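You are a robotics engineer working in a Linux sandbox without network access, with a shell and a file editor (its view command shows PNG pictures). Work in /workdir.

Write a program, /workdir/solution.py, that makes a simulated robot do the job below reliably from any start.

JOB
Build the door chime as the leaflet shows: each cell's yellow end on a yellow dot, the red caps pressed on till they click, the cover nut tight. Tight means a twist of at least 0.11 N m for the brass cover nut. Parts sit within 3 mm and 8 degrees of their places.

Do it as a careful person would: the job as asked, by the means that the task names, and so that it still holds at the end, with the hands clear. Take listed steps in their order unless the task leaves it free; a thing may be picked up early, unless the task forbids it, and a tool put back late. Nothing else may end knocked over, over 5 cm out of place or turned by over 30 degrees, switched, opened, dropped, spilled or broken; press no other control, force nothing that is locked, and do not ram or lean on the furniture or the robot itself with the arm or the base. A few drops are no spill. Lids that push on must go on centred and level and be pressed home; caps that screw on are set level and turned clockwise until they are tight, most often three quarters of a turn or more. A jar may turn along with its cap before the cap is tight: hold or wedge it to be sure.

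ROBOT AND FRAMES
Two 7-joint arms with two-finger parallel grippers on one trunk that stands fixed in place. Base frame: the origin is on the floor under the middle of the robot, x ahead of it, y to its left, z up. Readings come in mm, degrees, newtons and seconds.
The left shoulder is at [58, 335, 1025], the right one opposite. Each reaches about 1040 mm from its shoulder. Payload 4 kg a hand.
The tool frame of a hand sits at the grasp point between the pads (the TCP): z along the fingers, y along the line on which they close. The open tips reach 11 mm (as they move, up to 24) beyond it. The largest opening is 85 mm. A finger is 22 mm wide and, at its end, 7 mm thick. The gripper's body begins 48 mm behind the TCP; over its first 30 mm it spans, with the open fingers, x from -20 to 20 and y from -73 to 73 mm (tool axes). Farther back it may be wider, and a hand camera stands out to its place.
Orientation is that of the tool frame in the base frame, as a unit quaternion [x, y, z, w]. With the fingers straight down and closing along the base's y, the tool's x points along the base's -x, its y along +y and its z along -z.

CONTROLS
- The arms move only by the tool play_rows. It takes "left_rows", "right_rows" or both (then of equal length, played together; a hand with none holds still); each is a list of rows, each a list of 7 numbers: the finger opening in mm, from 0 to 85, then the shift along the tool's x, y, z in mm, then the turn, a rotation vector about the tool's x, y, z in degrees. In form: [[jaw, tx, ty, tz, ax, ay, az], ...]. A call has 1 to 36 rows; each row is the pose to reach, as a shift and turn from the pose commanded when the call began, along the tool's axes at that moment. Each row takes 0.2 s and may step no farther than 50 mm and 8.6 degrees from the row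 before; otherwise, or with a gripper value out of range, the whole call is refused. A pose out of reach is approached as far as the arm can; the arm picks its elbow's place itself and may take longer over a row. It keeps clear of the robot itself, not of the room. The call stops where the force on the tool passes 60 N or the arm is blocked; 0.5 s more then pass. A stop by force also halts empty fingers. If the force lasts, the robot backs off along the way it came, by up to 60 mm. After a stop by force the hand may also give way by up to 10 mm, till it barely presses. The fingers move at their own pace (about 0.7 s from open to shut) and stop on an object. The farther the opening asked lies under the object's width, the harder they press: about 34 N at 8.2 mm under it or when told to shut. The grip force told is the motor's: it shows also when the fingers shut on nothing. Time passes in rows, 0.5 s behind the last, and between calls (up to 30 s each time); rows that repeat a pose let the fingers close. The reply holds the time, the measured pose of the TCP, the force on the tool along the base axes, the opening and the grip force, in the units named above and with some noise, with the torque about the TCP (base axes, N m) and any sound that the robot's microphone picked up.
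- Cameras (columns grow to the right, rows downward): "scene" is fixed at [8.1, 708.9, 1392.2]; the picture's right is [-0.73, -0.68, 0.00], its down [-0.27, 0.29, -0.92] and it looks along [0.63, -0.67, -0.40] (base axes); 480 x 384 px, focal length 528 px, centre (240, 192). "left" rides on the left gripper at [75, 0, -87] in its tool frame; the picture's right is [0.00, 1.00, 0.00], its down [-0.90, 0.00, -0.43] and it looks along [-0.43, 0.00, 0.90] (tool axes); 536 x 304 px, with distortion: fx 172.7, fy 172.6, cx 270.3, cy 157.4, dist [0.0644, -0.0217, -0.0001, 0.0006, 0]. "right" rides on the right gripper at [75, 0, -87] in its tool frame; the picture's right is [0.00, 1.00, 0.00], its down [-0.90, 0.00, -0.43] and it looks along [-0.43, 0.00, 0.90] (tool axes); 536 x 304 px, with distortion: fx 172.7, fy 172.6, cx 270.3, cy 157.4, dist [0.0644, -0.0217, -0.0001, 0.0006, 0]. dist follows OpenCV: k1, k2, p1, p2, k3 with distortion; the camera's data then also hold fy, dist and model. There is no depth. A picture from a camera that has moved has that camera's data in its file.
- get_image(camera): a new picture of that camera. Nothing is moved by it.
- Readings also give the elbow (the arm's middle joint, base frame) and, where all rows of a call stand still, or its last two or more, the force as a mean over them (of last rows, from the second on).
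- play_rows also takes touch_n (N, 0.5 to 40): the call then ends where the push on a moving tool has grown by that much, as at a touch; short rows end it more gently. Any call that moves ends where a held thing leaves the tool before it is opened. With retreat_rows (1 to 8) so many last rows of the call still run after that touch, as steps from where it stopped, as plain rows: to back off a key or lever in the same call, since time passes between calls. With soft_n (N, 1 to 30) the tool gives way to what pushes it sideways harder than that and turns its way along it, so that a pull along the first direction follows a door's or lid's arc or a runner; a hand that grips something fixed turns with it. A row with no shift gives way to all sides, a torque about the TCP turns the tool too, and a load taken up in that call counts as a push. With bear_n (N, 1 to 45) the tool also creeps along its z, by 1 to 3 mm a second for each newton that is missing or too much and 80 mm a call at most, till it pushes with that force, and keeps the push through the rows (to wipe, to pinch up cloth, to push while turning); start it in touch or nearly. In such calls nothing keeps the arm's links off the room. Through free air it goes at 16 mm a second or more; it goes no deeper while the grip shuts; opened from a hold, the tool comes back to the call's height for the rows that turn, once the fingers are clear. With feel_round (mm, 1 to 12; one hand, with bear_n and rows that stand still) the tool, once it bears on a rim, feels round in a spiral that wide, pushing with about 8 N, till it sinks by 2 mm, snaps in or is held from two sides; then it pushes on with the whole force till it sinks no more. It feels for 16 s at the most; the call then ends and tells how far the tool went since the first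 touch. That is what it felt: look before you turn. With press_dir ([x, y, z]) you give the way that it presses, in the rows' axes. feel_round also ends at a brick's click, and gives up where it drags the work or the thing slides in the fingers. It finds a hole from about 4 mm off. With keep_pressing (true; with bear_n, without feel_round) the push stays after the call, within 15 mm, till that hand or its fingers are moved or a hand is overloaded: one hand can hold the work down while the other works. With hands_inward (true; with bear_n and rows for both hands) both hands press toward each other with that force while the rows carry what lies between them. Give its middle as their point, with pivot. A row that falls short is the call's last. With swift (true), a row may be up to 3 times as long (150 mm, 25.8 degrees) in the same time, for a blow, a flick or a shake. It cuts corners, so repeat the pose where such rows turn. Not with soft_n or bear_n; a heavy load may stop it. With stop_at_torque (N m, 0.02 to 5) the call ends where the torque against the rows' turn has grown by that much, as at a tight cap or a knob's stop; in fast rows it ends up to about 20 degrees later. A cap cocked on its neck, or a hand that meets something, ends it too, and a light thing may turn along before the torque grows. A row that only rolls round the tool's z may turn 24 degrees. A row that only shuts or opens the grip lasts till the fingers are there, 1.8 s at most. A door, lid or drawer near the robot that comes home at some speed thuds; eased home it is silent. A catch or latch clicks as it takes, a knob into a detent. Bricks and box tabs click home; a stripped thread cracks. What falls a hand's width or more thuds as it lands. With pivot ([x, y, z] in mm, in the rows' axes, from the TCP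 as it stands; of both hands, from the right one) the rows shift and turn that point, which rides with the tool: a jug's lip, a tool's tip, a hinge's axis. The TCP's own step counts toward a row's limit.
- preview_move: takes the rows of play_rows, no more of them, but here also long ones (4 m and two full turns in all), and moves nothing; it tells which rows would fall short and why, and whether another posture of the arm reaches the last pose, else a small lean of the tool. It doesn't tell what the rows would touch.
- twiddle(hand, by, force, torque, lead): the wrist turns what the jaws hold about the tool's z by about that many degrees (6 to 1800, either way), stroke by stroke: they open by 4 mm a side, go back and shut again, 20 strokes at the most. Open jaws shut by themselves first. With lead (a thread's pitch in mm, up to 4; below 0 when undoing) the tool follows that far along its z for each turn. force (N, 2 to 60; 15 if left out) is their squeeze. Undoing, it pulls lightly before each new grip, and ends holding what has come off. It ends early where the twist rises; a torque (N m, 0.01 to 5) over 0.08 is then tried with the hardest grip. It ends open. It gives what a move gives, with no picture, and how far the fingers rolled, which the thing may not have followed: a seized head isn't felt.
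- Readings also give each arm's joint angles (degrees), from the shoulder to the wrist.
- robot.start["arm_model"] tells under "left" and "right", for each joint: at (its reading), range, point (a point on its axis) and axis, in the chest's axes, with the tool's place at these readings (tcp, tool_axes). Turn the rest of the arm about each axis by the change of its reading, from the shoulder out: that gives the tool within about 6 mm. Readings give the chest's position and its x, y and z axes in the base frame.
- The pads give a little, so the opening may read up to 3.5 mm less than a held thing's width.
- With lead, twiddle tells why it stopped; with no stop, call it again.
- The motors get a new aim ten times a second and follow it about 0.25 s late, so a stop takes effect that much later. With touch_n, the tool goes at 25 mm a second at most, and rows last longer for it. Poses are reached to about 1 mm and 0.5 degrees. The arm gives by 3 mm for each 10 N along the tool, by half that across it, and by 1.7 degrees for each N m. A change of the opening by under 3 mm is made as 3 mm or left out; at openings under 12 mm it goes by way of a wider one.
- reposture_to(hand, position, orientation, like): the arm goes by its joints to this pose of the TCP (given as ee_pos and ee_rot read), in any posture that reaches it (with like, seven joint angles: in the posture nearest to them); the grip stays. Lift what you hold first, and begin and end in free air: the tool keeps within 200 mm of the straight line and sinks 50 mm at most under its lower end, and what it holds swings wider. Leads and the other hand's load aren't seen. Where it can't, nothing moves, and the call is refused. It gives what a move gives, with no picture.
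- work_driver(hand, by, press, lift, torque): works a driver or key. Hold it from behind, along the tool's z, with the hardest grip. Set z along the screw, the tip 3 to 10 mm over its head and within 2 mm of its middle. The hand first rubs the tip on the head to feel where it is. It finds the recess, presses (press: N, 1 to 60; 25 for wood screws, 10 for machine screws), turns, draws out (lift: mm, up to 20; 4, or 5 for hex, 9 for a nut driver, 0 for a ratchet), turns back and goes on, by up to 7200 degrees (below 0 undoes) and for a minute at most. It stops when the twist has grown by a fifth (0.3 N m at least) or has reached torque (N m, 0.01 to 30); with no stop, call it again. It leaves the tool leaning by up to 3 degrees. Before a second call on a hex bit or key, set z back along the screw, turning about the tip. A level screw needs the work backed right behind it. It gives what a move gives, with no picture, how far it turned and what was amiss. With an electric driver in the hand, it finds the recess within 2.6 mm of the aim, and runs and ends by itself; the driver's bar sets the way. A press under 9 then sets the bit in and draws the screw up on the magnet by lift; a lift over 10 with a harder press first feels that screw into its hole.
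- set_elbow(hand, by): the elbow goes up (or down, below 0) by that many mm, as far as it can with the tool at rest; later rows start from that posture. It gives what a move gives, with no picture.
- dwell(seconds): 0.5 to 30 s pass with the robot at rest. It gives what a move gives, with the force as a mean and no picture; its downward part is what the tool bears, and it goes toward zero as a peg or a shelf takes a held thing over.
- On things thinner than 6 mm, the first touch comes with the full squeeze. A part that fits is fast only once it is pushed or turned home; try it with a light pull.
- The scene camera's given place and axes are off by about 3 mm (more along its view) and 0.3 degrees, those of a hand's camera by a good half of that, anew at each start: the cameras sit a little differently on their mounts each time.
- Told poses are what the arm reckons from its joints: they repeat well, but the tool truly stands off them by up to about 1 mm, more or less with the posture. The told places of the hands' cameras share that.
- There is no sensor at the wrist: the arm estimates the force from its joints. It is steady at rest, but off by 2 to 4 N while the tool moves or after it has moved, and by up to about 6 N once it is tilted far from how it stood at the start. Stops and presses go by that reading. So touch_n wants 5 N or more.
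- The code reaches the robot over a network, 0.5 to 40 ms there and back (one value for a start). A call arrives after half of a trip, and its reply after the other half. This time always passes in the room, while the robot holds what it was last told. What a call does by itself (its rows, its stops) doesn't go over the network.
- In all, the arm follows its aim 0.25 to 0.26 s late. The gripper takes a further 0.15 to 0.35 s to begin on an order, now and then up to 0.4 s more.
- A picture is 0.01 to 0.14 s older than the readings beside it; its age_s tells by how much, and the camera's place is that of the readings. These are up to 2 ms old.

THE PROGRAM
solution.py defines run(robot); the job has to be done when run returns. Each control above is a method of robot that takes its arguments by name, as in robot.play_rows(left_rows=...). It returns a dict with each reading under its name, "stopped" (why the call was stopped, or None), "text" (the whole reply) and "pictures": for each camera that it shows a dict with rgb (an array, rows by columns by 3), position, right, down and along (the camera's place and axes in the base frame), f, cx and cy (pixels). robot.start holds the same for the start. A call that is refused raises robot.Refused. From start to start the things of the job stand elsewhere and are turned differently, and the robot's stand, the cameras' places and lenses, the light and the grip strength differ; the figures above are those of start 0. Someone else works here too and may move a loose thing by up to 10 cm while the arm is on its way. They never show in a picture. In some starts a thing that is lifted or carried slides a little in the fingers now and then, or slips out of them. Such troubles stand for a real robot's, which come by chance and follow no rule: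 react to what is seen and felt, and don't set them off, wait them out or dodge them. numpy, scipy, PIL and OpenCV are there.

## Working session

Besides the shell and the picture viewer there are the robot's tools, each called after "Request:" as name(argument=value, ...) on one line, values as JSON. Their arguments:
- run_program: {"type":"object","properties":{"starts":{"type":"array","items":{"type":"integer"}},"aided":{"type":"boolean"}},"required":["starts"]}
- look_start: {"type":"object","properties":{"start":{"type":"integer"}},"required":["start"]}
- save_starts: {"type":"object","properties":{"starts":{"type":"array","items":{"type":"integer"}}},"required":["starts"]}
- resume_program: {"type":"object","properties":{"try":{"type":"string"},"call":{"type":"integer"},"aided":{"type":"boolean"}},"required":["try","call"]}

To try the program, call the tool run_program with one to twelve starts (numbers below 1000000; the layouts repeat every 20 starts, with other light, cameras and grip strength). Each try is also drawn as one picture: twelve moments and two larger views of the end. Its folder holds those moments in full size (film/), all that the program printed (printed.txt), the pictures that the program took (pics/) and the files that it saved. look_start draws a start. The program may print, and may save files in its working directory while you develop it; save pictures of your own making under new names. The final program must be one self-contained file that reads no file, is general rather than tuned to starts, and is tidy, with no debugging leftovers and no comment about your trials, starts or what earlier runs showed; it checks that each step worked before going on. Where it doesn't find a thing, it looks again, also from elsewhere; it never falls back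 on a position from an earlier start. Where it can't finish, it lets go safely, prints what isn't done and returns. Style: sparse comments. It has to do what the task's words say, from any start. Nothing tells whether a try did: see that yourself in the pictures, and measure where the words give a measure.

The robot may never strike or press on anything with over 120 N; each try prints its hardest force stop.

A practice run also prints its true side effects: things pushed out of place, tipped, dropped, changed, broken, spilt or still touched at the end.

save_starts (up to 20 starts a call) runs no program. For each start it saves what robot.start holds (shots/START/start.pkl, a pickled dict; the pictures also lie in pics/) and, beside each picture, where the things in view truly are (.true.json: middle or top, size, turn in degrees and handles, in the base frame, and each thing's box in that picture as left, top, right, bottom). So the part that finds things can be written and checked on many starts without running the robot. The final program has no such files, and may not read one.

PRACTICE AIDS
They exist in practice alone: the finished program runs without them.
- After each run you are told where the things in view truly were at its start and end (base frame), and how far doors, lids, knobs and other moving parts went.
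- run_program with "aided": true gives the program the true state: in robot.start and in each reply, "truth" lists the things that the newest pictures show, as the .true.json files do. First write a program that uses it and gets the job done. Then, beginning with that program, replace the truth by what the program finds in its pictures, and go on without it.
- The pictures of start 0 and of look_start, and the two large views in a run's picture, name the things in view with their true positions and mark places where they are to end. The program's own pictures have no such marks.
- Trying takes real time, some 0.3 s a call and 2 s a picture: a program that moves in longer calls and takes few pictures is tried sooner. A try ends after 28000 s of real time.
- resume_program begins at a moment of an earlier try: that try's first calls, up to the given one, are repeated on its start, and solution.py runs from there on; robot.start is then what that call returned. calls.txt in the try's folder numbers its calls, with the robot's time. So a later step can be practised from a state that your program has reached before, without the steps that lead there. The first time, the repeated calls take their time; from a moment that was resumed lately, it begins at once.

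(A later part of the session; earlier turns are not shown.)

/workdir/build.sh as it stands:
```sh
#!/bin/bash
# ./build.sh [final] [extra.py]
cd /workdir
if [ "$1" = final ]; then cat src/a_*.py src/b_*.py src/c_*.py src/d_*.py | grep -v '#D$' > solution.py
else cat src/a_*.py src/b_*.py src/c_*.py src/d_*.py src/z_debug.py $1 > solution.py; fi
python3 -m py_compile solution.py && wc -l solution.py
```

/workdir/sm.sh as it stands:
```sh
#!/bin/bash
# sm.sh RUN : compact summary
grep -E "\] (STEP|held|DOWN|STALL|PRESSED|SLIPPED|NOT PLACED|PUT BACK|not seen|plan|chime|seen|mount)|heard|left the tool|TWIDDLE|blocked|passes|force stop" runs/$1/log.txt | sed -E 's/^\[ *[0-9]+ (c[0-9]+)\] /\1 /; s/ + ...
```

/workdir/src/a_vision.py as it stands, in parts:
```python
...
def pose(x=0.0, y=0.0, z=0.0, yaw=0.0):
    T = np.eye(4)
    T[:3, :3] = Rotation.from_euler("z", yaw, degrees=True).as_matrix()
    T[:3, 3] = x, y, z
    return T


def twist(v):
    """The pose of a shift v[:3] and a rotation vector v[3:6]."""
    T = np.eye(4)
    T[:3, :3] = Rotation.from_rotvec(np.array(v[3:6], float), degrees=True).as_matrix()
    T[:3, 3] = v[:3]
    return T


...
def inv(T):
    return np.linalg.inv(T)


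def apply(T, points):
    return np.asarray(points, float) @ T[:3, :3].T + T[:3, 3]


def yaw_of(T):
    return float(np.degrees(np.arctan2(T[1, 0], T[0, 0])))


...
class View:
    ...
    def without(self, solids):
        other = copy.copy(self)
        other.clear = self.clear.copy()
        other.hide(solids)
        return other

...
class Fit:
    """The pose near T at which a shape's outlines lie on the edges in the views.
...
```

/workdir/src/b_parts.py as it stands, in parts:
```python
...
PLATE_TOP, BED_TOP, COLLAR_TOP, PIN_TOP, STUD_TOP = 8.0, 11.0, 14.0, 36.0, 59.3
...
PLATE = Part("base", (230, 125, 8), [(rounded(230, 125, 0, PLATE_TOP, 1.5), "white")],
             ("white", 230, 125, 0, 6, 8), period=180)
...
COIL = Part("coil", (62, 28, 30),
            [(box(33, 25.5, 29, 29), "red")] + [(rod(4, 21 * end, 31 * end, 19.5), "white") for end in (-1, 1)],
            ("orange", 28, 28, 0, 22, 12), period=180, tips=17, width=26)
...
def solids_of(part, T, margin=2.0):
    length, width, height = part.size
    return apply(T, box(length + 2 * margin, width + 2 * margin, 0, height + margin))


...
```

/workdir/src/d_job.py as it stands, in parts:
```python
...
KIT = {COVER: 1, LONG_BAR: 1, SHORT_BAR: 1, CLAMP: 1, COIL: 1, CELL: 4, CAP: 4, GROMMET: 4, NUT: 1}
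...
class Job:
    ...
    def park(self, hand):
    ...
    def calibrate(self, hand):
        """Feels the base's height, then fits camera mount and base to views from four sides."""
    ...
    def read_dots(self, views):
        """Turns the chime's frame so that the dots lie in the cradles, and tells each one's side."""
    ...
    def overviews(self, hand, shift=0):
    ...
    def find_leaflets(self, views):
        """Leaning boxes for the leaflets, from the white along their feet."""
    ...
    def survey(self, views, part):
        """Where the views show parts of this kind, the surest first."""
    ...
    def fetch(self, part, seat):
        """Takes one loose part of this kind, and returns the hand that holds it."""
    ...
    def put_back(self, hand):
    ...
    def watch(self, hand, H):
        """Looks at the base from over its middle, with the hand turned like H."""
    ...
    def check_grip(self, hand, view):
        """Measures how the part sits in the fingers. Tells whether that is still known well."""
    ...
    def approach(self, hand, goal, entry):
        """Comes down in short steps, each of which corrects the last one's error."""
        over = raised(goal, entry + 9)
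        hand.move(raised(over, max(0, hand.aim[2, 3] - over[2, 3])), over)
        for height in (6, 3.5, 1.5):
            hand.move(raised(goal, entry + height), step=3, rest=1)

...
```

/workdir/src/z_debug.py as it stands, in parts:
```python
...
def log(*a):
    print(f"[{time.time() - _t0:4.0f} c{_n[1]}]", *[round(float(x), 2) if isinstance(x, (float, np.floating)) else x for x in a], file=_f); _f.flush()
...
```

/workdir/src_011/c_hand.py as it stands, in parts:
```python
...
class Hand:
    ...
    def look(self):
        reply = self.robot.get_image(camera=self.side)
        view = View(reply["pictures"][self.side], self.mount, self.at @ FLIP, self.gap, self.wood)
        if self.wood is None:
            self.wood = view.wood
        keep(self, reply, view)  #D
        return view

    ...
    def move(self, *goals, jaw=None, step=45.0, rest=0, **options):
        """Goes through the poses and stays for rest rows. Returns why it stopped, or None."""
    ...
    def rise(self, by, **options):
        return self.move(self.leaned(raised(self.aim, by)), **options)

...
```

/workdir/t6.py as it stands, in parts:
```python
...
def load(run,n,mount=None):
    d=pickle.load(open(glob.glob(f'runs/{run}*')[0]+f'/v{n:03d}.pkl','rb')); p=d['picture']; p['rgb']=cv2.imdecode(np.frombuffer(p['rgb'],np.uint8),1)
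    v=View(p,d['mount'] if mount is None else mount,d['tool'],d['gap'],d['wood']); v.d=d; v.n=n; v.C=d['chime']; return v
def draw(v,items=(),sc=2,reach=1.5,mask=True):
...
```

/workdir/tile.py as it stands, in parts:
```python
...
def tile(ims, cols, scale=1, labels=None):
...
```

View /workdir/runs/012_start6/film.png

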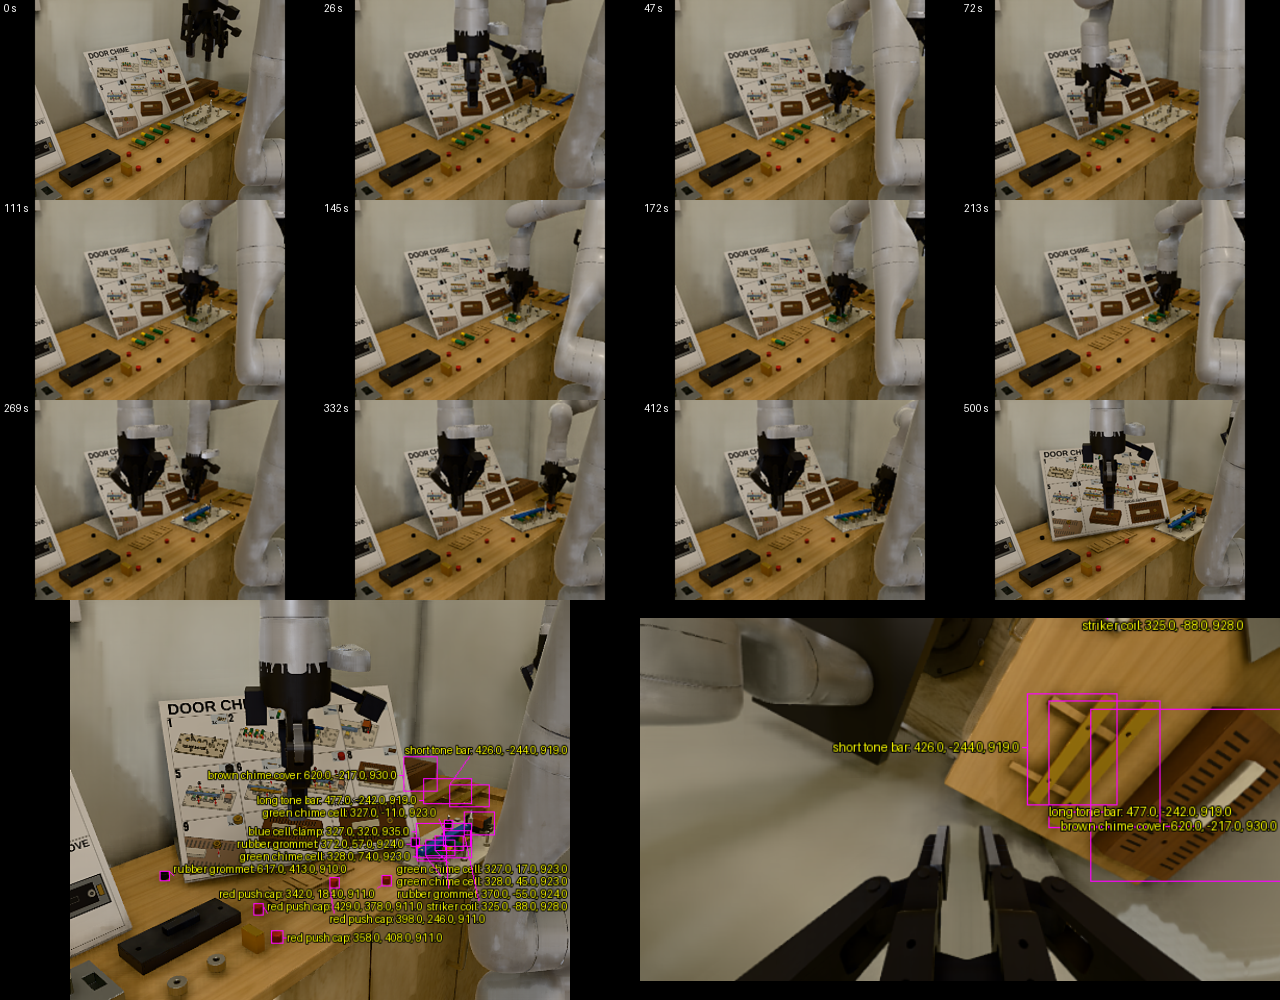

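```bash
cd /workdir && awk '/offer coil/{c++} c==1' runs/012_start12/log.txt | cut -c1-200 | head -22; echo; awk '/plan grommet/{c++} c==3' runs/012_start6/log.txt | cut -c1-330 | head -12; grep -n "stall\|offer coil" runs/012_start12/log.txt | head -4
```

```text
[ 415 c168]   view 35 right offer coil
[ 415 c168] chime [-0.6  -0.85  0.05] 0.99 329 [0.05 0.04 0.03] -0.55
[ 415 c168] held [-0.68  0.04 -0.    0.    0.    0.  ] 0.6 43 [0.1  0.18 0.   0.   0.   0.  ] True
[ 418 c169]     r at [93.95 -2.23 69.1 ] yaw 1 tilt 9.7 err [ 0.22  0.89 -0.09] F [-0.12 -1.    0.2 ] gap 26.7 26.9 j7 148 spl 41  
[ 421 c170]     r at [93.83 -3.23 66.2 ] yaw 0 tilt 10.1 err [ 0.1  -0.11  0.01] F [-1.42 -0.87  0.2 ] gap 26.7 26.7 j7 148 spl 41  
[ 422 c171]     r at [93.34 -2.92 63.1 ] yaw 1 tilt 10.1 err [-0.4   0.2  -0.59] F [-1.01 -0.48 -0.5 ] gap 26.7 26.9 j7 148 spl 42  
[ 424 c172]     r at [93.44 -2.82 61.3 ] yaw 1 tilt 10.1 err [-0.3   0.3  -0.39] F [ 0.09 -0.4   0.3 ] gap 26.7 26.8 j7 148 spl 41  
[ 426 c173]     r at [93.83 -3.43 57.2 ] yaw 1 tilt 10.1 err [ 0.09 -0.31  0.01] F [-0.11 -0.6   0.  ] gap 26.7 26.7 j7 148 spl 41  
[ 428 c174]     r at [96.59 -4.99 57.5 ] yaw 1 tilt 10.1 err [0.36 0.63 0.31] F [ 0.41  0.29 -0.2 ] gap 26.7 26.7 j7 148 spl 41  
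[ 433 c175]     r at [91.68 -0.98 56.5 ] yaw 1 tilt 0.2 err [ 0.3  -0.22  2.9 ] F [ 2.47 -1.25  3.7 ] gap 26.7 26.8 j7 145 spl 39  
[ 438 c176]     r at [91.58 -0.98 56.4 ] yaw 1 tilt 0.3 err [ 0.54 -0.56 10.8 ] F [ 0.99 -0.62  1.3 ] gap 26.7 26.9 j7 146 spl 39 {'touch_n': 12} stopped in row 5 (right hand): TOUCH
[ 438 c176] STALL coil (0, 0) [ 0.54 -0.56  7.8 ] [-0.6 -1.   1.3]
[ 439 c177]   view 36 right stall
[ 441 c178]     r at [91.38 -0.98 61.1 ] yaw 1 tilt 0.3 err [-0.2  0.  -0.5] F [0.  0.  0.1] gap 26.7 26.5 j7 146 spl 40  
[ 446 c179]     r at [  0.03  39.32 100.8 ] yaw 1 tilt 0.3 err [ 0.03 -0.68  0.8 ] F [ 0.8   0.08 -0.2 ] gap 26.7 26.8 j7 141 spl 35  

[ 827 c348] plan grommet left 45.31 [-456.24   70.78   -0.  ] [  0.     5.4   27.36 -10.21 -10.21 -89.58]
[ 832 c349]     l at [-251.99   44.01   91.6 ] yaw 158 tilt 7.5 err [-0.39 -0.74 -0.4 ] F [ 3.28 -2.22  1.2 ] gap 24.0 0.0 j7 33 spl -147  
[ 842 c350]     l at [-475.11   44.2    95.2 ] yaw -89 tilt 12.3 err [-13.48 -23.87  37.84] F [ 0.78 -5.08  3.8 ] gap 25.3 0.1 j7 -44 spl -168  stopped in row 18 (left hand): the force on the tool passed its limit at 77 N (the readings are from after the stop); the commanded pose is now the measured one
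[ 848 c351]     l at [-473.93   59.04   81.6 ] yaw -90 tilt 13.5 err [-12.3   -9.02  24.24] F [-0.28 -3.03  1.6 ] gap 26.8 0.1 j7 -46 spl -157  stopped in row 7 (left hand): the force on the tool passed its limit at 132 N (the readings are from after the stop); the commanded pose is now the measured one
[ 857 c352]     l at [-400.73 -145.14  199.2 ] yaw 107 tilt 3.7 err [1.98 0.99 0.2 ] F [ 1.03 -0.66  0.3 ] gap 24.0 0.0 j7 87 spl -16  
[ 860 c353]     l at [-376.08 -214.79  218.7 ] yaw 47 tilt 0.2 err [ 0.73  0.84 -0.3 ] F [ 1.14 -0.94  1.  ] gap 24.0 0.1 j7 138 spl 71  
220:[ 415 c168]   view 35 right offer coil
232:[ 439 c177]   view 36 right stall
235:[ 447 c180]   view 37 right offer coil
238:[ 452 c182]   view 38 right offer coil
```

```bash
cd /workdir && cat > t20.py <<'E'
from t9 import *
ims=[]
for run,n in [('012_start12',35),('012_start12',36),('012_start12',37),('012_start12',34)]:
    v=load(run,n); ims.append(draw(v,[],2,mask=False)[60:560,230:850])
cv2.imwrite('mine/o.png',tile(ims,2,1.3))
E
python3 t20.py
```

```text
(no output)
```

View /workdir/mine/o.png

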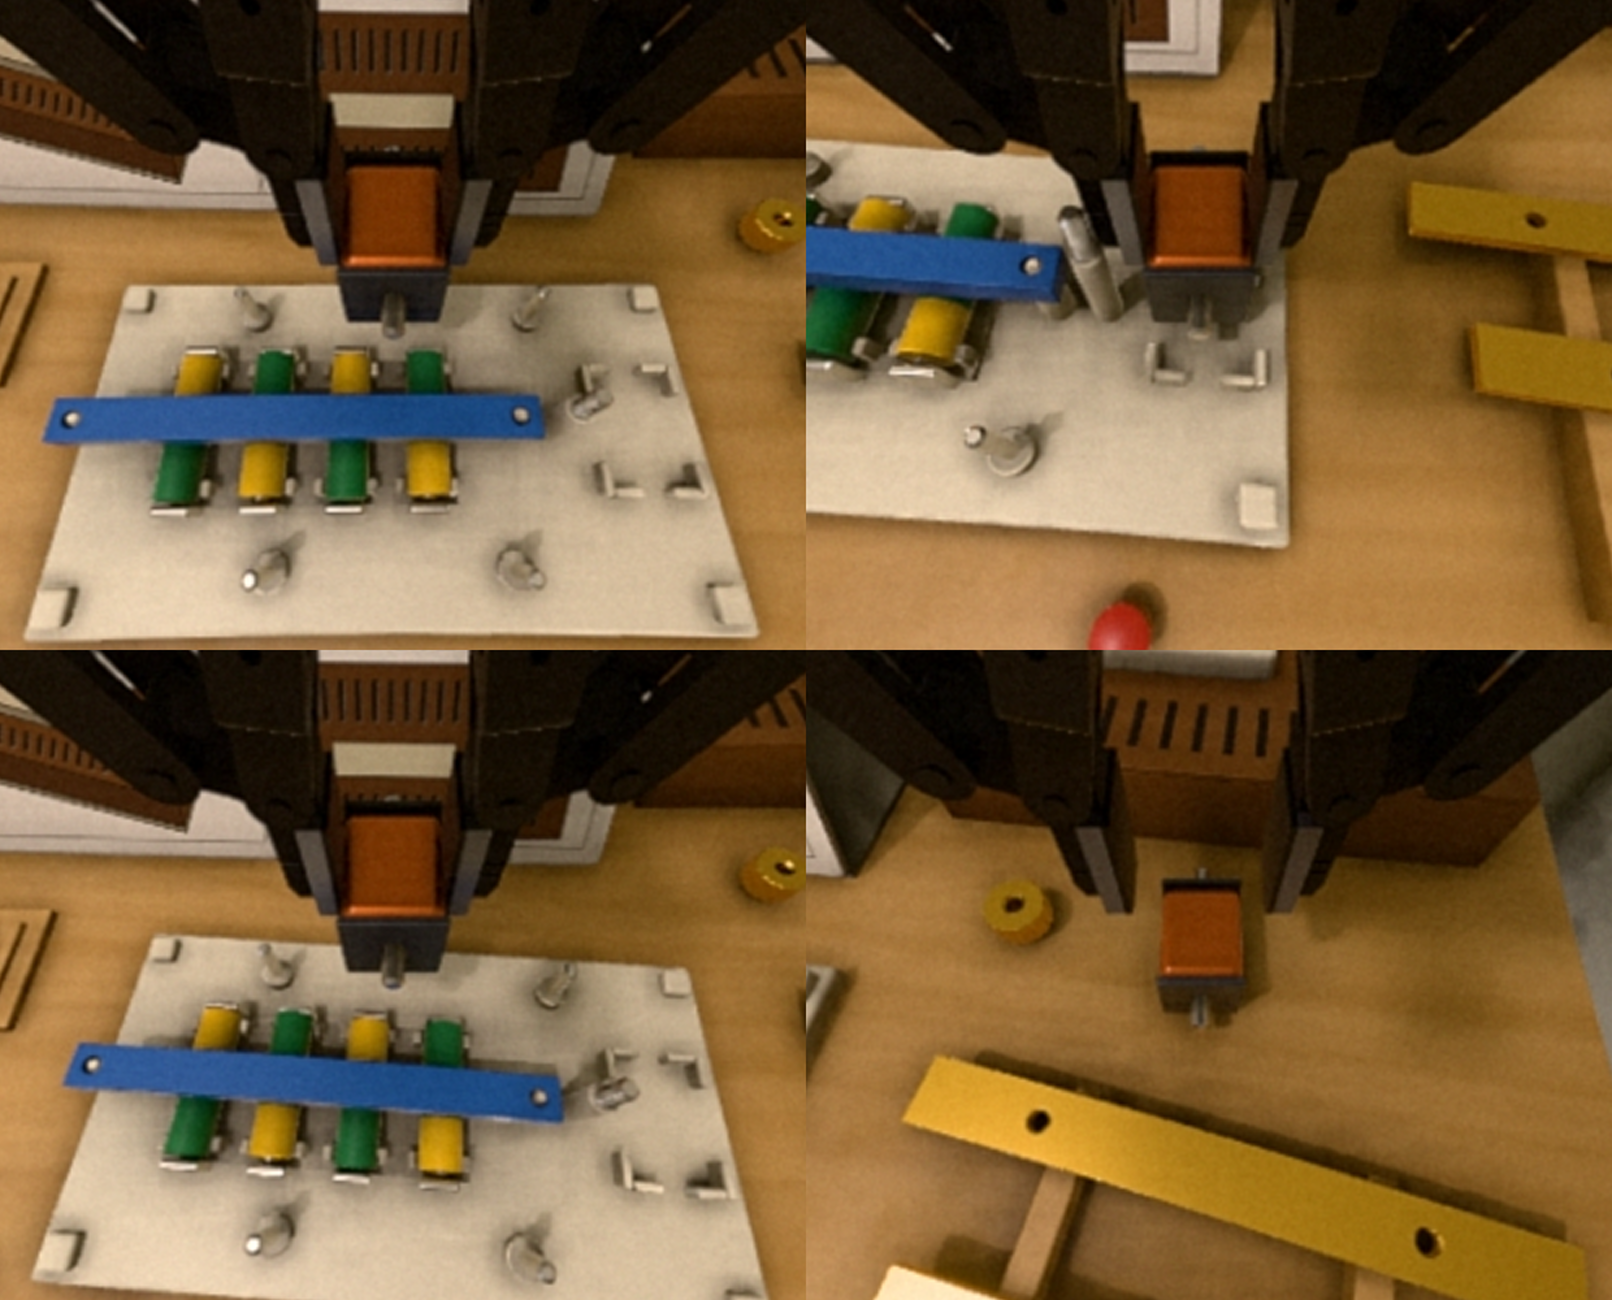

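```bash
cd /workdir && grep -E "stock|leaflet" runs/012_start6/log.txt | cut -c1-330; ls runs/012_start6/film; echo; ./sm.sh 012_start11 130 | grep -v -E "mount|STEP" | awk '/plan cover/{f=1} f' | head -40; echo;  ./sm.sh 012_start11 130 | grep -E "STALL|chime" | awk '{printf "%s | ", $0} END {print ""}' | sed -E 's/\] [0-9.]+ [0-9]+ \[[^]]*\] [-0-9.]+ /] /g; s/chime //g' | cut -c1-2200
```

```text
[ 114 c46] leaflet -634 -514 106
[ 114 c46] leaflet -330 94 106
[ 116 c46] stock cover [([620.0, -217.0], [0.9, 0.9])]
[ 118 c46] stock long bar [([476.0, -242.0], [0.7, 0.8])]
[ 121 c46] stock short bar [([425.0, -243.0], [0.8, 0.8])]
[ 124 c46] stock clamp [([378.0, -246.0], [1.0, 1.0])]
[ 124 c46] stock coil [([520.0, -225.0], [0.6, 0.6, 0.6, 0.7])]
[ 125 c46] stock cell [([468.0, 182.0], [1.0, 0.9, 0.9]), ([463.0, 226.0], [0.9, 0.8, 1.0]), ([458.0, 271.0], [1.0, 0.8, 0.9]), ([453.0, 316.0], [0.9, 0.7, 0.9])]
[ 125 c46] stock cap [([398.0, 244.0], [1.0, 1.0, 1.0]), ([429.0, 376.0], [0.8, 1.0, 0.9]), ([358.0, 406.0], [1.0, 1.0]), ([342.0, 183.0], [0.9, 1.0])]
[ 125 c46] stock grommet [([325.0, 127.0], [1.0, 1.0]), ([333.0, -96.0], [1.0, 1.0]), ([344.0, 341.0], [1.0, 1.0]), ([604.0, 377.0], [1.0, 1.0]), ([541.0, 528.0], [0.4, 0.4]), ([725.0, 508.0], [0.5])]
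[ 126 c46] stock nut [([332.0, -51.0], [0.9])]
00_0s.png
01_26s.png
02_47s.png
03_72s.png
04_111s.png
05_145s.png
06_172s.png
07_213s.png
08_269s.png
09_332s.png
10_412s.png
11_500s.png

c593 plan cover right 6.63 [ 84.35 269.26 0 ] [-5. 0 64.72 0 0. 0 ]
c595 chime [-0.44 0.29 -0.04] 0.99 101 [0.09 0.09 0.04] 0.38
c597 seen [ 0.02 0.45 0 0 0 0.09] [0.935031847133758]
c603 held [ 0.16 1.03 0.13 0.12 -0.11 -0.4 ] 0.92 793 [0.07 0.07 0.08 0.08 0.1 0.03] False
c603 PUT BACK cover
c607 plan cover right 6.64 [ 84.41 269.6 0 ] [-5. 0 64.72 0 0. 0 ]
c609 chime [ 0.08 -0.1 0.02] 0.98 172 [0.09 0.07 0.03] 0.37
c611 seen [ 0.41 0.21 0 0 0 -0.36] [0.9452411994784876]
c617 held [-0.03 0.6 0 -0.38 0.08 -0.18] 0.91 795 [0.07 0.07 0.07 0.08 0.1 0.03] False
c617 PUT BACK cover
c621 plan cover right 6.65 [ 84.66 270.22 0 ] [-5. 0 64.72 0 0. 0 ]
c623 chime [-0.02 -0.11 0.02] 0.96 115 [0.09 0.08 0.04] 0.41
c625 seen [ 0.27 0.16 0 0 0 -0.22] [0.9641485275288092]
c631 held [-0.27 0.55 -0.09 -0.14 0.21 0.05] 0.94 821 [0.07 0.07 0.07 0.08 0.09 0.03] False
c631 PUT BACK cover
c635 plan cover right 6.67 [ 84.99 270.49 0 ] [-5. 0 64.72 0 0. 0 ]
c637 chime [-0.13 -0.01 -0.03] 0.99 165 [0.08 0.07 0.03] 0.29
c639 seen [ 0.25 0.61 0 0 0 0.24] [0.9168831168831169]
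c645 held [ 0.06 1.07 -0.05 0.12 0.34 0.02] 0.91 798 [0.07 0.07 0.07 0.08 0.1 0.02] False
c645 PUT BACK cover
c649 plan cover right 6.66 [ 85.16 270.83 0 ] [-5. 0 64.72 0 0. 0 ]
c651 chime [ 0.42 -0.15 -0.01] 1.0 138 [0.09 0.08 0.04] 0.23
c653 seen [ 0.4 1.13 0 0 0 -0.07] [0.9313471502590673]
c659 held [-0.42 0.76 0.29 -0.32 0.21 -0.18] 0.91 799 [0.07 0.07 0.07 0.08 0.1 0.03] False
c659 PUT BACK cover
c663 plan cover right 6.66 [ 84.67 272.33 0 ] [-5. 0 64.72 0 0. 0 ]
c665 chime [-0.27 -0.03 0.02] 0.99 157 [0.09 0.07 0.03] 0.24
c667 seen [-0.54 0.42 0 0 0 -0.27] [0.9460847240051348]
c673 held [-0.39 0.89 0.03 -0.11 0.29 0.05] 0.94 826 [0.07 0.07 0.07 0.08 0.09 0.03] False
c673 PUT BACK cover

c55 [-0.28 0.13 0.05] | c63 STALL cell (0, 0) [0.62 0.27 3.5 ] [-2.7 1.6 12.1] | c67 [-5.58 2.78 2.18] | c69 [-2.97 -2.43 -0.98] | c71 [-5.76 3.02 1.53] | c73 [1.89 2.78 2.07] | c75 [-0.15 0.51 0 ] | c83 STALL cell (0, 0) [0.9 0.04 3.6 ] [-2.2 2. 9.3] | c87 [-0.1 6.9 1.99] | c89 [0.09 0.4 0.02] | c113 [ 0.38 -1.94 0.71] | c137 [-1.62 2.94 -0.86] | c145 STALL cell (0, 0) [ 0.65 -0.84 3.1 ] [-3.8 1.7 8.4] | c149 [-5.18 -2.64 0.71] | c174 [-0.03 -3.51 -0.16] | c197 [0.77 2.25 0.41] | c219 [-0.64 -0.01 0.07] | c227 STALL coil (0, 0) [0.76 0.59 7.7 ] [-2. -1.5 -1.3] | c231 [ 4.34 -7.47 -3.46] | c233 [0.11 0.17 0.03] | c241 STALL coil (0, 0) [ 1.08 -0.39 7.4 ] [-2.1 -1.8 -1.3] | c245 [ 9.59 -11.36 -4.41] | c247 [-0.23 0.1 0.01] | c255 STALL coil (-1, 0) [0.46 0.18 7.4 ] [-1.8 -0.6 1.2] | c259 [ 5.19 -9.22 -3.28] | c261 [-0.29 0.23 0.06] | c269 STALL coil (1, 0) [0.97 0.25 7.4 ] [-3. -1.7 -0.5] | c273 [ 5.18 -7.38 -3.33] | c275 [-0.04 0.04 -0.06] | c283 STALL coil (0, 1) [1.09 0.22 7.1 ] [-3.1 -0.1 -0.1] | c287 [ 3.47 -3.03 -0.99] | c295 STALL coil (0, -1) [1.08 0.19 7.1 ] [-2.9 0.4 0.7] |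 c309 [ 3.16 -5.29 -2.32] | c317 STALL coil (0, 0) [-0.1 -0.57 6.2 ] [-1.7 0.1 2.6] | c321 [ 1.11 -1.73 -0.74] | c329 STALL coil (0, 0) [ 0.51 -0.28 6.1 ] [-1.6 -0.4 -0.5] | c333 [ 1.46 -3.11 -1.48] | c341 STALL coil (-1, 0) [ 1.02 -0.49 5.9 ] [-1.5 -2.2 0.8] | c345 [ 1.59 -3.76 -1.61] | c357 [-0.02 -0.17 -0.03] | c365 STALL coil (0, 0) [ 0.29 -0.94 5. ] [-3.2 -1.9 0.4] | c369 [ 1.43 -0.66 0.01] | c393 [-1.13 -0.77 -0.06] | c410 [ 0.11 -0.51 0.02] | c428 [-0.34 1.26 0.08] | c445 [-0.12 -0.27 -0.02] | c475 [ 0.65 -0.99 -0.23] | c497 [-0.21 -0.09 0.07] | c517 [-0.57 -0.01 0 ] | c537 [0.08 0.27 0.02] | c558 [-0.59 0.6 0.13] | c581 [ 0.67 -0.52 -0.13] | c595 [-0.44 0.29 -0.04] | c609 [ 0.08 -0.1 0.02] | c623 [-0.02 -0.11 0.02] | c637 [-0.13 -0.01 -0.03] | c651 [ 0.42 -0.15 -0.01] | c665 [-0.27 -0.03 0.02] | 
```

```bash
cd /workdir && ./sm.sh 011_start9 130 | awk '/plan coil/{f=1} /plan grommet/{f=0} f' | grep -E "STALL|DOWN|chime|held" | sed -E 's/\] [0-9.]+ [0-9]+ \[[^]]*\] [-0-9.a-zA-Z]+$/]/' | paste - - - ; ./sm.sh 011_start11 130 | awk '/plan coil/{f=1} /plan grommet/{f=0} f' | grep -E "STALL|DOWN|chime|held" | sed -E 's/\] [0-9.]+ [0-9]+ \[[^]]*\] [-0-9.a-zA-Z]+$/]/' | paste - - -
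cat > x3.py <<'E'

def run(robot):
    job = Job(robot); hand = job.right
    job.park(job.left); job.sides = job.read_dots(job.calibrate(hand)); views = job.overviews(hand); job.find_leaflets(views)
    for part in KIT: job.loose[part] = job.survey(views, part)
    job.left.chime = None
    job.plan0 = job.plan
    job.plan = lambda h, *a: job.plan0(h, *a) if h is hand else (1e9, None)
    seat = pose(90, 0, PLATE_TOP, 90)
    job.fetch(COIL, seat)
    turned = job.turned(hand, seat)
    def where(tag):
        TAG[0] = tag; v = hand.look().without([solids_of(COIL, hand.at @ inv(hand.grip))])
        f = Fit([v], PLATE.shape, Fit([v], PLATE.shape, hand.chime, [8, 8, 0, 0, 0, 4], 16).pose, [3, 3, 0, 0, 0, 1.5], 4)
        P = inv(hand.chime) @ f.pose
        K = inv(f.pose @ turned) @ hand.at @ inv(hand.grip)
        log("EXP", tag, "pocket moved", apply(P, [90, 0, 0])[:2] - [90, 0], round(yaw_of(P), 2), round(f.score, 2), "coil in pocket", (turned[:3, :3] @ K[:3, 3]), round(yaw_of(K), 1), "F", hand.force)
    for trial in range(2):
        job.check_grip(hand, job.watch(hand, hand.chime @ turned @ hand.grip))
        goal = hand.chime @ turned @ hand.grip
        pivot, out = hand.chime @ seat @ pose(-20, -14), np.array([-1, -1])
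        lean = 7 * np.array([-out[1], out[0], 0])
        def at(shift, height, share):
            return pivot @ twist([*out * shift, height, *lean * share]) @ inv(pivot) @ goal
        job.approach(hand, at(-1.5, 0, 1), 8); where("above")
        hand.move(at(-1.5, 5, 1), step=2); where("dip")
        for s in (-0.5, 0.5, 1.5, 2.5)[:3 + trial]:
            hand.move(at(s, 5, 1), step=1); where(f"draw {s}")
        for k in (0.75, 0.5, 0.25, 0):
            s += 0.1 + 0.2 * trial
            hand.move(at(s, 5, k), step=1); where(f"level {k}")
        hand.move(at(s, 3, 0), step=1); where("down 3")
        if hand.force[2] < 3:
            for dx, dy in ((0, 4), (0, -4), (0, 0), (4, 0), (-4, 0), (0, 0)):
                hand.move(hand.chime @ pose(dx, dy) @ inv(hand.chime) @ at(s, 3, 0), step=1); where(f"probe {dx} {dy}")
        hand.rise(12, step=3)
    job.put_back(hand)
E
./build.sh x3.py
```

```text
c157 chime [-0.32 -0.16 -0.01]	c157 held [ 0.38 0.03 0 0 0 0. ]	c162 STALL coil (0, 0) [0.14 0.31 7.5 ]
c166 chime [ 0.64 -0.91 -0.28]	c166 held [-0.03 0.15 0 0 0 0. ]	c171 STALL coil (0, 0) [ 0.26 -0.36 5.7 ]
c175 chime [ 0.53 -0.18 -0.15]	c175 held [-0.17 0.08 0 0 0 0 ]	c180 STALL coil (-1, 0) [0.54 0.38 7.7 ]
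c184 chime [ 0.03 -1.18 -0.42]	c184 held [ 0.89 -0.01 0 0 0 0. ]	c189 STALL coil (1, 0) [ 0.08 -1.06 5.7 ]
c193 chime [ 1.49 -1.16 -0.14]	c193 held [-0.22 0 0 0 0 0. ]	c198 STALL coil (0, 1) [-0.03 -0.1 7.2 ]
c202 chime [ 0.5 -0.61 -0.25]	c202 held [ 0.03 0.07 0 0 0 0. ]	c207 STALL coil (0, -1) [ 0.49 -0.73 5.6 ]
c221 chime [ 0.48 -1.18 -0.51]	c221 held [ 0.01 0.14 0 0 0 0. ]	c226 STALL coil (0, 0) [0.49 0.16 7.8 ]
c230 chime [ 6.75 -11.42 -5.15]	c232 chime [-0.11 -0.22 0.01]	c232 held [0 0.23 0 0 0 0. ]
c237 STALL coil (0, 0) [ 0.45 -0.58 5.8 ]	c241 chime [ 1.16 -0.55 -0.14]	c241 held [-0.29 0.15 0 0 0 0 ]
c246 STALL coil (-1, 0) [0.86 0.59 7.9 ]	c250 chime [ 0.82 -4.87 -1.81]	c250 held [ 0.18 0.17 0 0 0 0 ]
c255 STALL coil (1, 0) [-0.76 0.31 7.5 ]	c259 chime [ 0.7 -1.26 -0.74]	c259 held [ 0.55 0.14 0 0 0 0. ]
c264 STALL coil (0, 1) [-0.38 -0.91 5.7 ]	c268 chime [ 0.35 -0.47 -0.05]	c268 held [-0.13 0.06 0 0 0 0 ]
c273 STALL coil (0, -1) [0.85 0.27 7.5 ]	c287 chime [ 2.11 -3.58 -1.45]	c287 held [ 0.24 -0.07 0 0. 0 0 ]
c292 STALL coil (0, 0) [ 0.8 -0.45 8.2 ]	c296 chime [ 5.15 -9.99 -4.63]	c298 chime [-0.03 0 0 ]
c298 held [-0.16 0.04 0 0 0 0. ]	c303 STALL coil (0, 0) [ 0.46 -0.81 6.3 ]	c307 chime [ 0.76 -0.73 -0.28]
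c307 held [-0.16 0.13 0 0 0 0 ]	c312 STALL coil (-1, 0) [ 0.63 -0.71 5.9 ]	c316 chime [-0.15 -0.22 -0.11]
c316 held [ 0.32 0.02 0 0 0 0. ]	c321 DOWN coil (1, 0) [-0.08 -0.07 -0.2 ]	
c156 chime [-0.23 -0.01 0.38]	c156 held [-0.27 0.12 0 0 0 0 ]	c161 STALL coil (0, 0) [-0.14 -0.68 6.4 ]
c165 chime [ 0.8 -0.96 -0.54]	c165 held [-0.05 -0.06 0 0 0 0 ]	c170 STALL coil (0, 0) [-0.1 -0.23 4.8 ]
c174 chime [ 0.21 -0.15 -0.16]	c174 held [-0.23 -0.03 0 0. 0 0. ]	c179 DOWN coil (-1, 0) [ 0.46 -0.2 -0.5 ]
1230 solution.py
```

Request:
run_program(starts=[12,9])

```text
start 12: the program crashed; ended at 54 s after 31 calls; force stops 0; side effects: none; picture: runs/013_start12/film.png
truly, at the start (base frame, mm): rubber grommet middle [510.0, 382.0, 910.0], turned 59.0 degrees; green chime cell middle [562.0, 323.0, 917.0], turned -89.0 degrees; rubber grommet middle [472.0, 188.0, 910.0], turned -156.0 degrees; green chime cell middle [563.0, 278.0, 917.0], turned -89.0 degrees; rubber grommet middle [454.0, 156.0, 910.0], turned -84.0 degrees; green chime cell middle [563.0, 233.0, 917.0], turned -89.0 degrees; rubber grommet middle [414.0, 40.0, 910.0], turned -147.0 degrees; green chime cell middle [564.0, 188.0, 917.0], turned -89.0 degrees; long tone bar middle [535.0, -240.0, 919.0], turned -98.0 degrees; short tone bar middle [485.0, -233.0, 919.0], turned -98.0 degrees; blue cell clamp middle [437.0, -226.0, 921.0], turned -98.0 degrees; striker coil middle [606.0, -226.0, 920.0], turned 97.0 degrees; brown chime cover middle [727.0, -222.0, 930.0], turned -90.0 degrees; red push cap middle [442.0, 388.0, 911.0], turned -111.0 degrees; red push cap middle [702.0, 403.0, 911.0], turned 135.0 degrees; red push cap middle [438.0, 101.0, 911.0], turned 179.0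 degrees
truly, at the end (base frame, mm): rubber grommet middle [510.0, 382.0, 910.0], turned 59.0 degrees; green chime cell middle [562.0, 323.0, 917.0], turned -89.0 degrees; rubber grommet middle [472.0, 188.0, 910.0], turned -156.0 degrees; green chime cell middle [563.0, 278.0, 917.0], turned -89.0 degrees; rubber grommet middle [454.0, 156.0, 910.0], turned -84.0 degrees; green chime cell middle [563.0, 233.0, 917.0], turned -89.0 degrees; rubber grommet middle [414.0, 40.0, 910.0], turned -147.0 degrees; green chime cell middle [564.0, 188.0, 917.0], turned -89.0 degrees; long tone bar middle [535.0, -240.0, 919.0], turned -98.0 degrees; short tone bar middle [485.0, -233.0, 919.0], turned -98.0 degrees; blue cell clamp middle [437.0, -226.0, 921.0], turned -98.0 degrees; striker coil middle [611.0, 72.0, 919.0], turned -177.0 degrees; brown chime cover middle [727.0, -222.0, 930.0], turned -90.0 degrees; red push cap middle [442.0, 388.0, 911.0], turned -111.0 degrees; red push cap middle [702.0, 403.0, 911.0], turned 135.0 degrees; red push cap middle [438.0, 101.0, 911.0], turned 179.0 degrees
Traceback (most recent call last):
  File "solution.py", line 1212, in run
    job.check_grip(hand, job.watch(hand, hand.chime @ turned @ hand.grip))
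                         ~~~~~~~~~^^^^^^^^^^^^^^^^^^^^^^^^^^^^^^^^^^^^^^^
  File "solution.py", line 974, in watch
    self.travel(hand, raised(hand.chime @ local, height))
    ~~~~~~~~~~~^^^^^^^^^^^^^^^^^^^^^^^^^^^^^^^^^^^^^^^^^^
  File "solution.py", line 690, in travel
    if not hand.move(*map(hand.leaned, way + [goal]), jaw=jaw, rest=rest):
           ~~~~~~~~~^^^^^^^^^^^^^^^^^^^^^^^^^^^^^^^^^^^^^^^^^^^^^^^^^^^^^
  File "solution.py", line 567, in move
    raise Slipped
<run_path>.Slipped

start 9: the program crashed; ended at 56 s after 33 calls; force stops 0; side effects: ch coil is still touched; picture: runs/013_start9/film.png
truly, at the start (base frame, mm): rubber grommet middle [413.0, 91.0, 910.0], turned 77.0 degrees; green chime cell middle [471.0, 156.0, 917.0], turned -86.0 degrees; rubber grommet middle [379.0, 84.0, 910.0], turned -112.0 degrees; green chime cell middle [475.0, 111.0, 917.0], turned -86.0 degrees; rubber grommet middle [333.0, -93.0, 910.0], turned 102.0 degrees; green chime cell middle [478.0, 66.0, 917.0], turned -86.0 degrees; rubber grommet middle [415.0, 29.0, 910.0], turned 12.0 degrees; green chime cell middle [481.0, 22.0, 917.0], turned -86.0 degrees; long tone bar middle [443.0, -389.0, 919.0], turned -92.0 degrees; short tone bar middle [392.0, -387.0, 919.0], turned -92.0 degrees; blue cell clamp middle [344.0, -386.0, 921.0], turned -92.0 degrees; striker coil middle [506.0, -311.0, 920.0], turned 74.0 degrees; brown chime cover middle [637.0, -378.0, 930.0], turned -91.0 degrees; red push cap middle [398.0, 240.0, 911.0], turned 3.0 degrees; red push cap middle [310.0, 13.0, 911.0], turned 106.0 degrees; red push cap middle [368.0, 177.0, 911.0], turned -160.0 degrees
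truly, at the end (base frame, mm): rubber grommet middle [413.0, 91.0, 910.0], turned 77.0 degrees; green chime cell middle [471.0, 156.0, 917.0], turned -86.0 degrees; rubber grommet middle [379.0, 84.0, 910.0], turned -112.0 degrees; green chime cell middle [475.0, 111.0, 917.0], turned -86.0 degrees; rubber grommet middle [333.0, -93.0, 910.0], turned 102.0 degrees; green chime cell middle [478.0, 66.0, 917.0], turned -86.0 degrees; rubber grommet middle [415.0, 29.0, 910.0], turned 12.0 degrees; green chime cell middle [481.0, 22.0, 917.0], turned -86.0 degrees; long tone bar middle [443.0, -389.0, 919.0], turned -92.0 degrees; short tone bar middle [392.0, -387.0, 919.0], turned -92.0 degrees; blue cell clamp middle [344.0, -386.0, 921.0], turned -92.0 degrees; striker coil middle [464.0, -134.0, 979.0], turned 90.0 degrees; brown chime cover middle [637.0, -378.0, 930.0], turned -91.0 degrees; red push cap middle [398.0, 240.0, 911.0], turned 3.0 degrees; red push cap middle [310.0, 13.0, 911.0], turned 106.0 degrees; red push cap middle [368.0, 177.0, 911.0], turned -160.0 degrees
Traceback (most recent call last):
  File "solution.py", line 1212, in run
    job.check_grip(hand, job.watch(hand, hand.chime @ turned @ hand.grip))
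                         ~~~~~~~~~^^^^^^^^^^^^^^^^^^^^^^^^^^^^^^^^^^^^^^^
  File "solution.py", line 977, in watch
    moved = self.track(hand, view)
  File "solution.py", line 962, in track
    owner.chime = owner.chime @ pose(x, y, 0, yaw)
                  ~~~~~~~~~~~~^~~~~~~~~~~~~~~~~~~~
ValueError: matmul: Input operand 0 does not have enough dimensions (has 0, gufunc core with signature (n?,k),(k,m?)->(n?,m?) requires 1)
```

```bash
cd /workdir && for s in 12 9; do grep -E "EXP|held" runs/013_start$s/log.txt | sed -E 's/^\[ *[0-9]+ (c[0-9]+)\] //; s/ +/ /g; s/pocket moved/P/; s/coil in pocket/K/'; done
```

```text
 r at [ -0.9 40.12 100.4 ] yaw -0 tilt 0.3 err [-0.9 0.12 0.4 ] F [-0.4 0.5 1. ] gap 16.7 0.1 j7 141 spl 26 stopped in row 11 (right hand): the held thing left the tool; the commanded pose is now the measured one
```

```bash
cd /workdir && sed -i 's/job.left.chime = None/job.left.chime = job.chime/' x3.py && ./build.sh x3.py
```

```text
1230 solution.py
```

Request:
run_program(starts=[9,11])

```text
start 9: the program ran to its end; ended at 99 s after 89 calls; force stops 0; side effects: none; picture: runs/014_start9/film.png
truly, at the start (base frame, mm): rubber grommet middle [413.0, 91.0, 910.0], turned 77.0 degrees; green chime cell middle [471.0, 156.0, 917.0], turned -86.0 degrees; rubber grommet middle [379.0, 84.0, 910.0], turned -112.0 degrees; green chime cell middle [475.0, 111.0, 917.0], turned -86.0 degrees; rubber grommet middle [333.0, -93.0, 910.0], turned 102.0 degrees; green chime cell middle [478.0, 66.0, 917.0], turned -86.0 degrees; rubber grommet middle [415.0, 29.0, 910.0], turned 12.0 degrees; green chime cell middle [481.0, 22.0, 917.0], turned -86.0 degrees; long tone bar middle [443.0, -389.0, 919.0], turned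 -92.0 degrees; short tone bar middle [392.0, -387.0, 919.0], turned -92.0 degrees; blue cell clamp middle [344.0, -386.0, 921.0], turned -92.0 degrees; striker coil middle [506.0, -311.0, 920.0], turned 74.0 degrees; brown chime cover middle [637.0, -378.0, 930.0], turned -91.0 degrees; red push cap middle [398.0, 240.0, 911.0], turned 3.0 degrees; red push cap middle [310.0, 13.0, 911.0], turned 106.0 degrees; red push cap middle [368.0, 177.0, 911.0], turned -160.0 degrees
truly, at the end (base frame, mm): rubber grommet middle [413.0, 91.0, 910.0], turned 77.0 degrees; green chime cell middle [471.0, 156.0, 917.0], turned -86.0 degrees; rubber grommet middle [379.0, 84.0, 910.0], turned -112.0 degrees; green chime cell middle [475.0, 111.0, 917.0], turned -86.0 degrees; rubber grommet middle [333.0, -93.0, 910.0], turned 102.0 degrees; green chime cell middle [478.0, 66.0, 917.0], turned -86.0 degrees; rubber grommet middle [415.0, 29.0, 910.0], turned 12.0 degrees; green chime cell middle [481.0, 22.0, 917.0], turned -86.0 degrees; long tone bar middle [443.0, -389.0, 919.0], turned -92.0 degrees; short tone bar middle [392.0, -387.0, 919.0], turned -92.0 degrees; blue cell clamp middle [344.0, -386.0, 921.0], turned -92.0 degrees; striker coil middle [506.0, -311.0, 920.0], turned 73.0 degrees; brown chime cover middle [637.0, -378.0, 930.0], turned -91.0 degrees; red push cap middle [398.0, 240.0, 911.0], turned 3.0 degrees; red push cap middle [310.0, 13.0, 911.0], turned 106.0 degrees; red push cap middle [368.0, 177.0, 911.0], turned -160.0 degrees

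start 11: the program ran to its end; ended at 105 s after 93 calls; force stops 0; side effects: none; picture: runs/014_start11/film.png
truly, at the start (base frame, mm): rubber grommet middle [451.0, 228.0, 910.0], turned 153.0 degrees; green chime cell middle [521.0, 253.0, 917.0], turned -89.0 degrees; rubber grommet middle [467.0, 68.0, 910.0], turned -175.0 degrees; green chime cell middle [522.0, 208.0, 917.0], turned -89.0 degrees; rubber grommet middle [432.0, 148.0, 910.0], turned -123.0 degrees; green chime cell middle [523.0, 163.0, 917.0], turned -89.0 degrees; rubber grommet middle [396.0, 115.0, 910.0], turned -51.0 degrees; green chime cell middle [524.0, 118.0, 917.0], turned -89.0 degrees; long tone bar middle [487.0, -347.0, 919.0], turned -95.0 degrees; short tone bar middle [437.0, -342.0, 919.0], turned -95.0 degrees; blue cell clamp middle [389.0, -338.0, 921.0], turned -95.0 degrees; striker coil middle [570.0, -272.0, 920.0], turned -123.0 degrees; brown chime cover middle [684.0, -337.0, 930.0], turned -89.0 degrees; red push cap middle [423.0, 64.0, 911.0], turned 159.0 degrees; red push cap middle [372.0, 271.0, 911.0], turned -27.0 degrees; red push cap middle [357.0, 22.0, 911.0], turned -86.0 degrees
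truly, at the end (base frame, mm): rubber grommet middle [451.0, 228.0, 910.0], turned 153.0 degrees; green chime cell middle [521.0, 253.0, 917.0], turned -89.0 degrees; rubber grommet middle [467.0, 68.0, 910.0], turned -175.0 degrees; green chime cell middle [522.0, 208.0, 917.0], turned -89.0 degrees; rubber grommet middle [432.0, 148.0, 910.0], turned -123.0 degrees; green chime cell middle [523.0, 163.0, 917.0], turned -89.0 degrees; rubber grommet middle [396.0, 115.0, 910.0], turned -51.0 degrees; green chime cell middle [524.0, 118.0, 917.0], turned -89.0 degrees; long tone bar middle [487.0, -347.0, 919.0], turned -95.0 degrees; short tone bar middle [437.0, -342.0, 919.0], turned -95.0 degrees; blue cell clamp middle [389.0, -338.0, 921.0], turned -95.0 degrees; striker coil middle [572.0, -272.0, 920.0], turned -122.0 degrees; brown chime cover middle [684.0, -337.0, 930.0], turned -89.0 degrees; red push cap middle [423.0, 64.0, 911.0], turned 159.0 degrees; red push cap middle [372.0, 271.0, 911.0], turned -27.0 degrees; red push cap middle [357.0, 22.0, 911.0], turned -86.0 degrees
```

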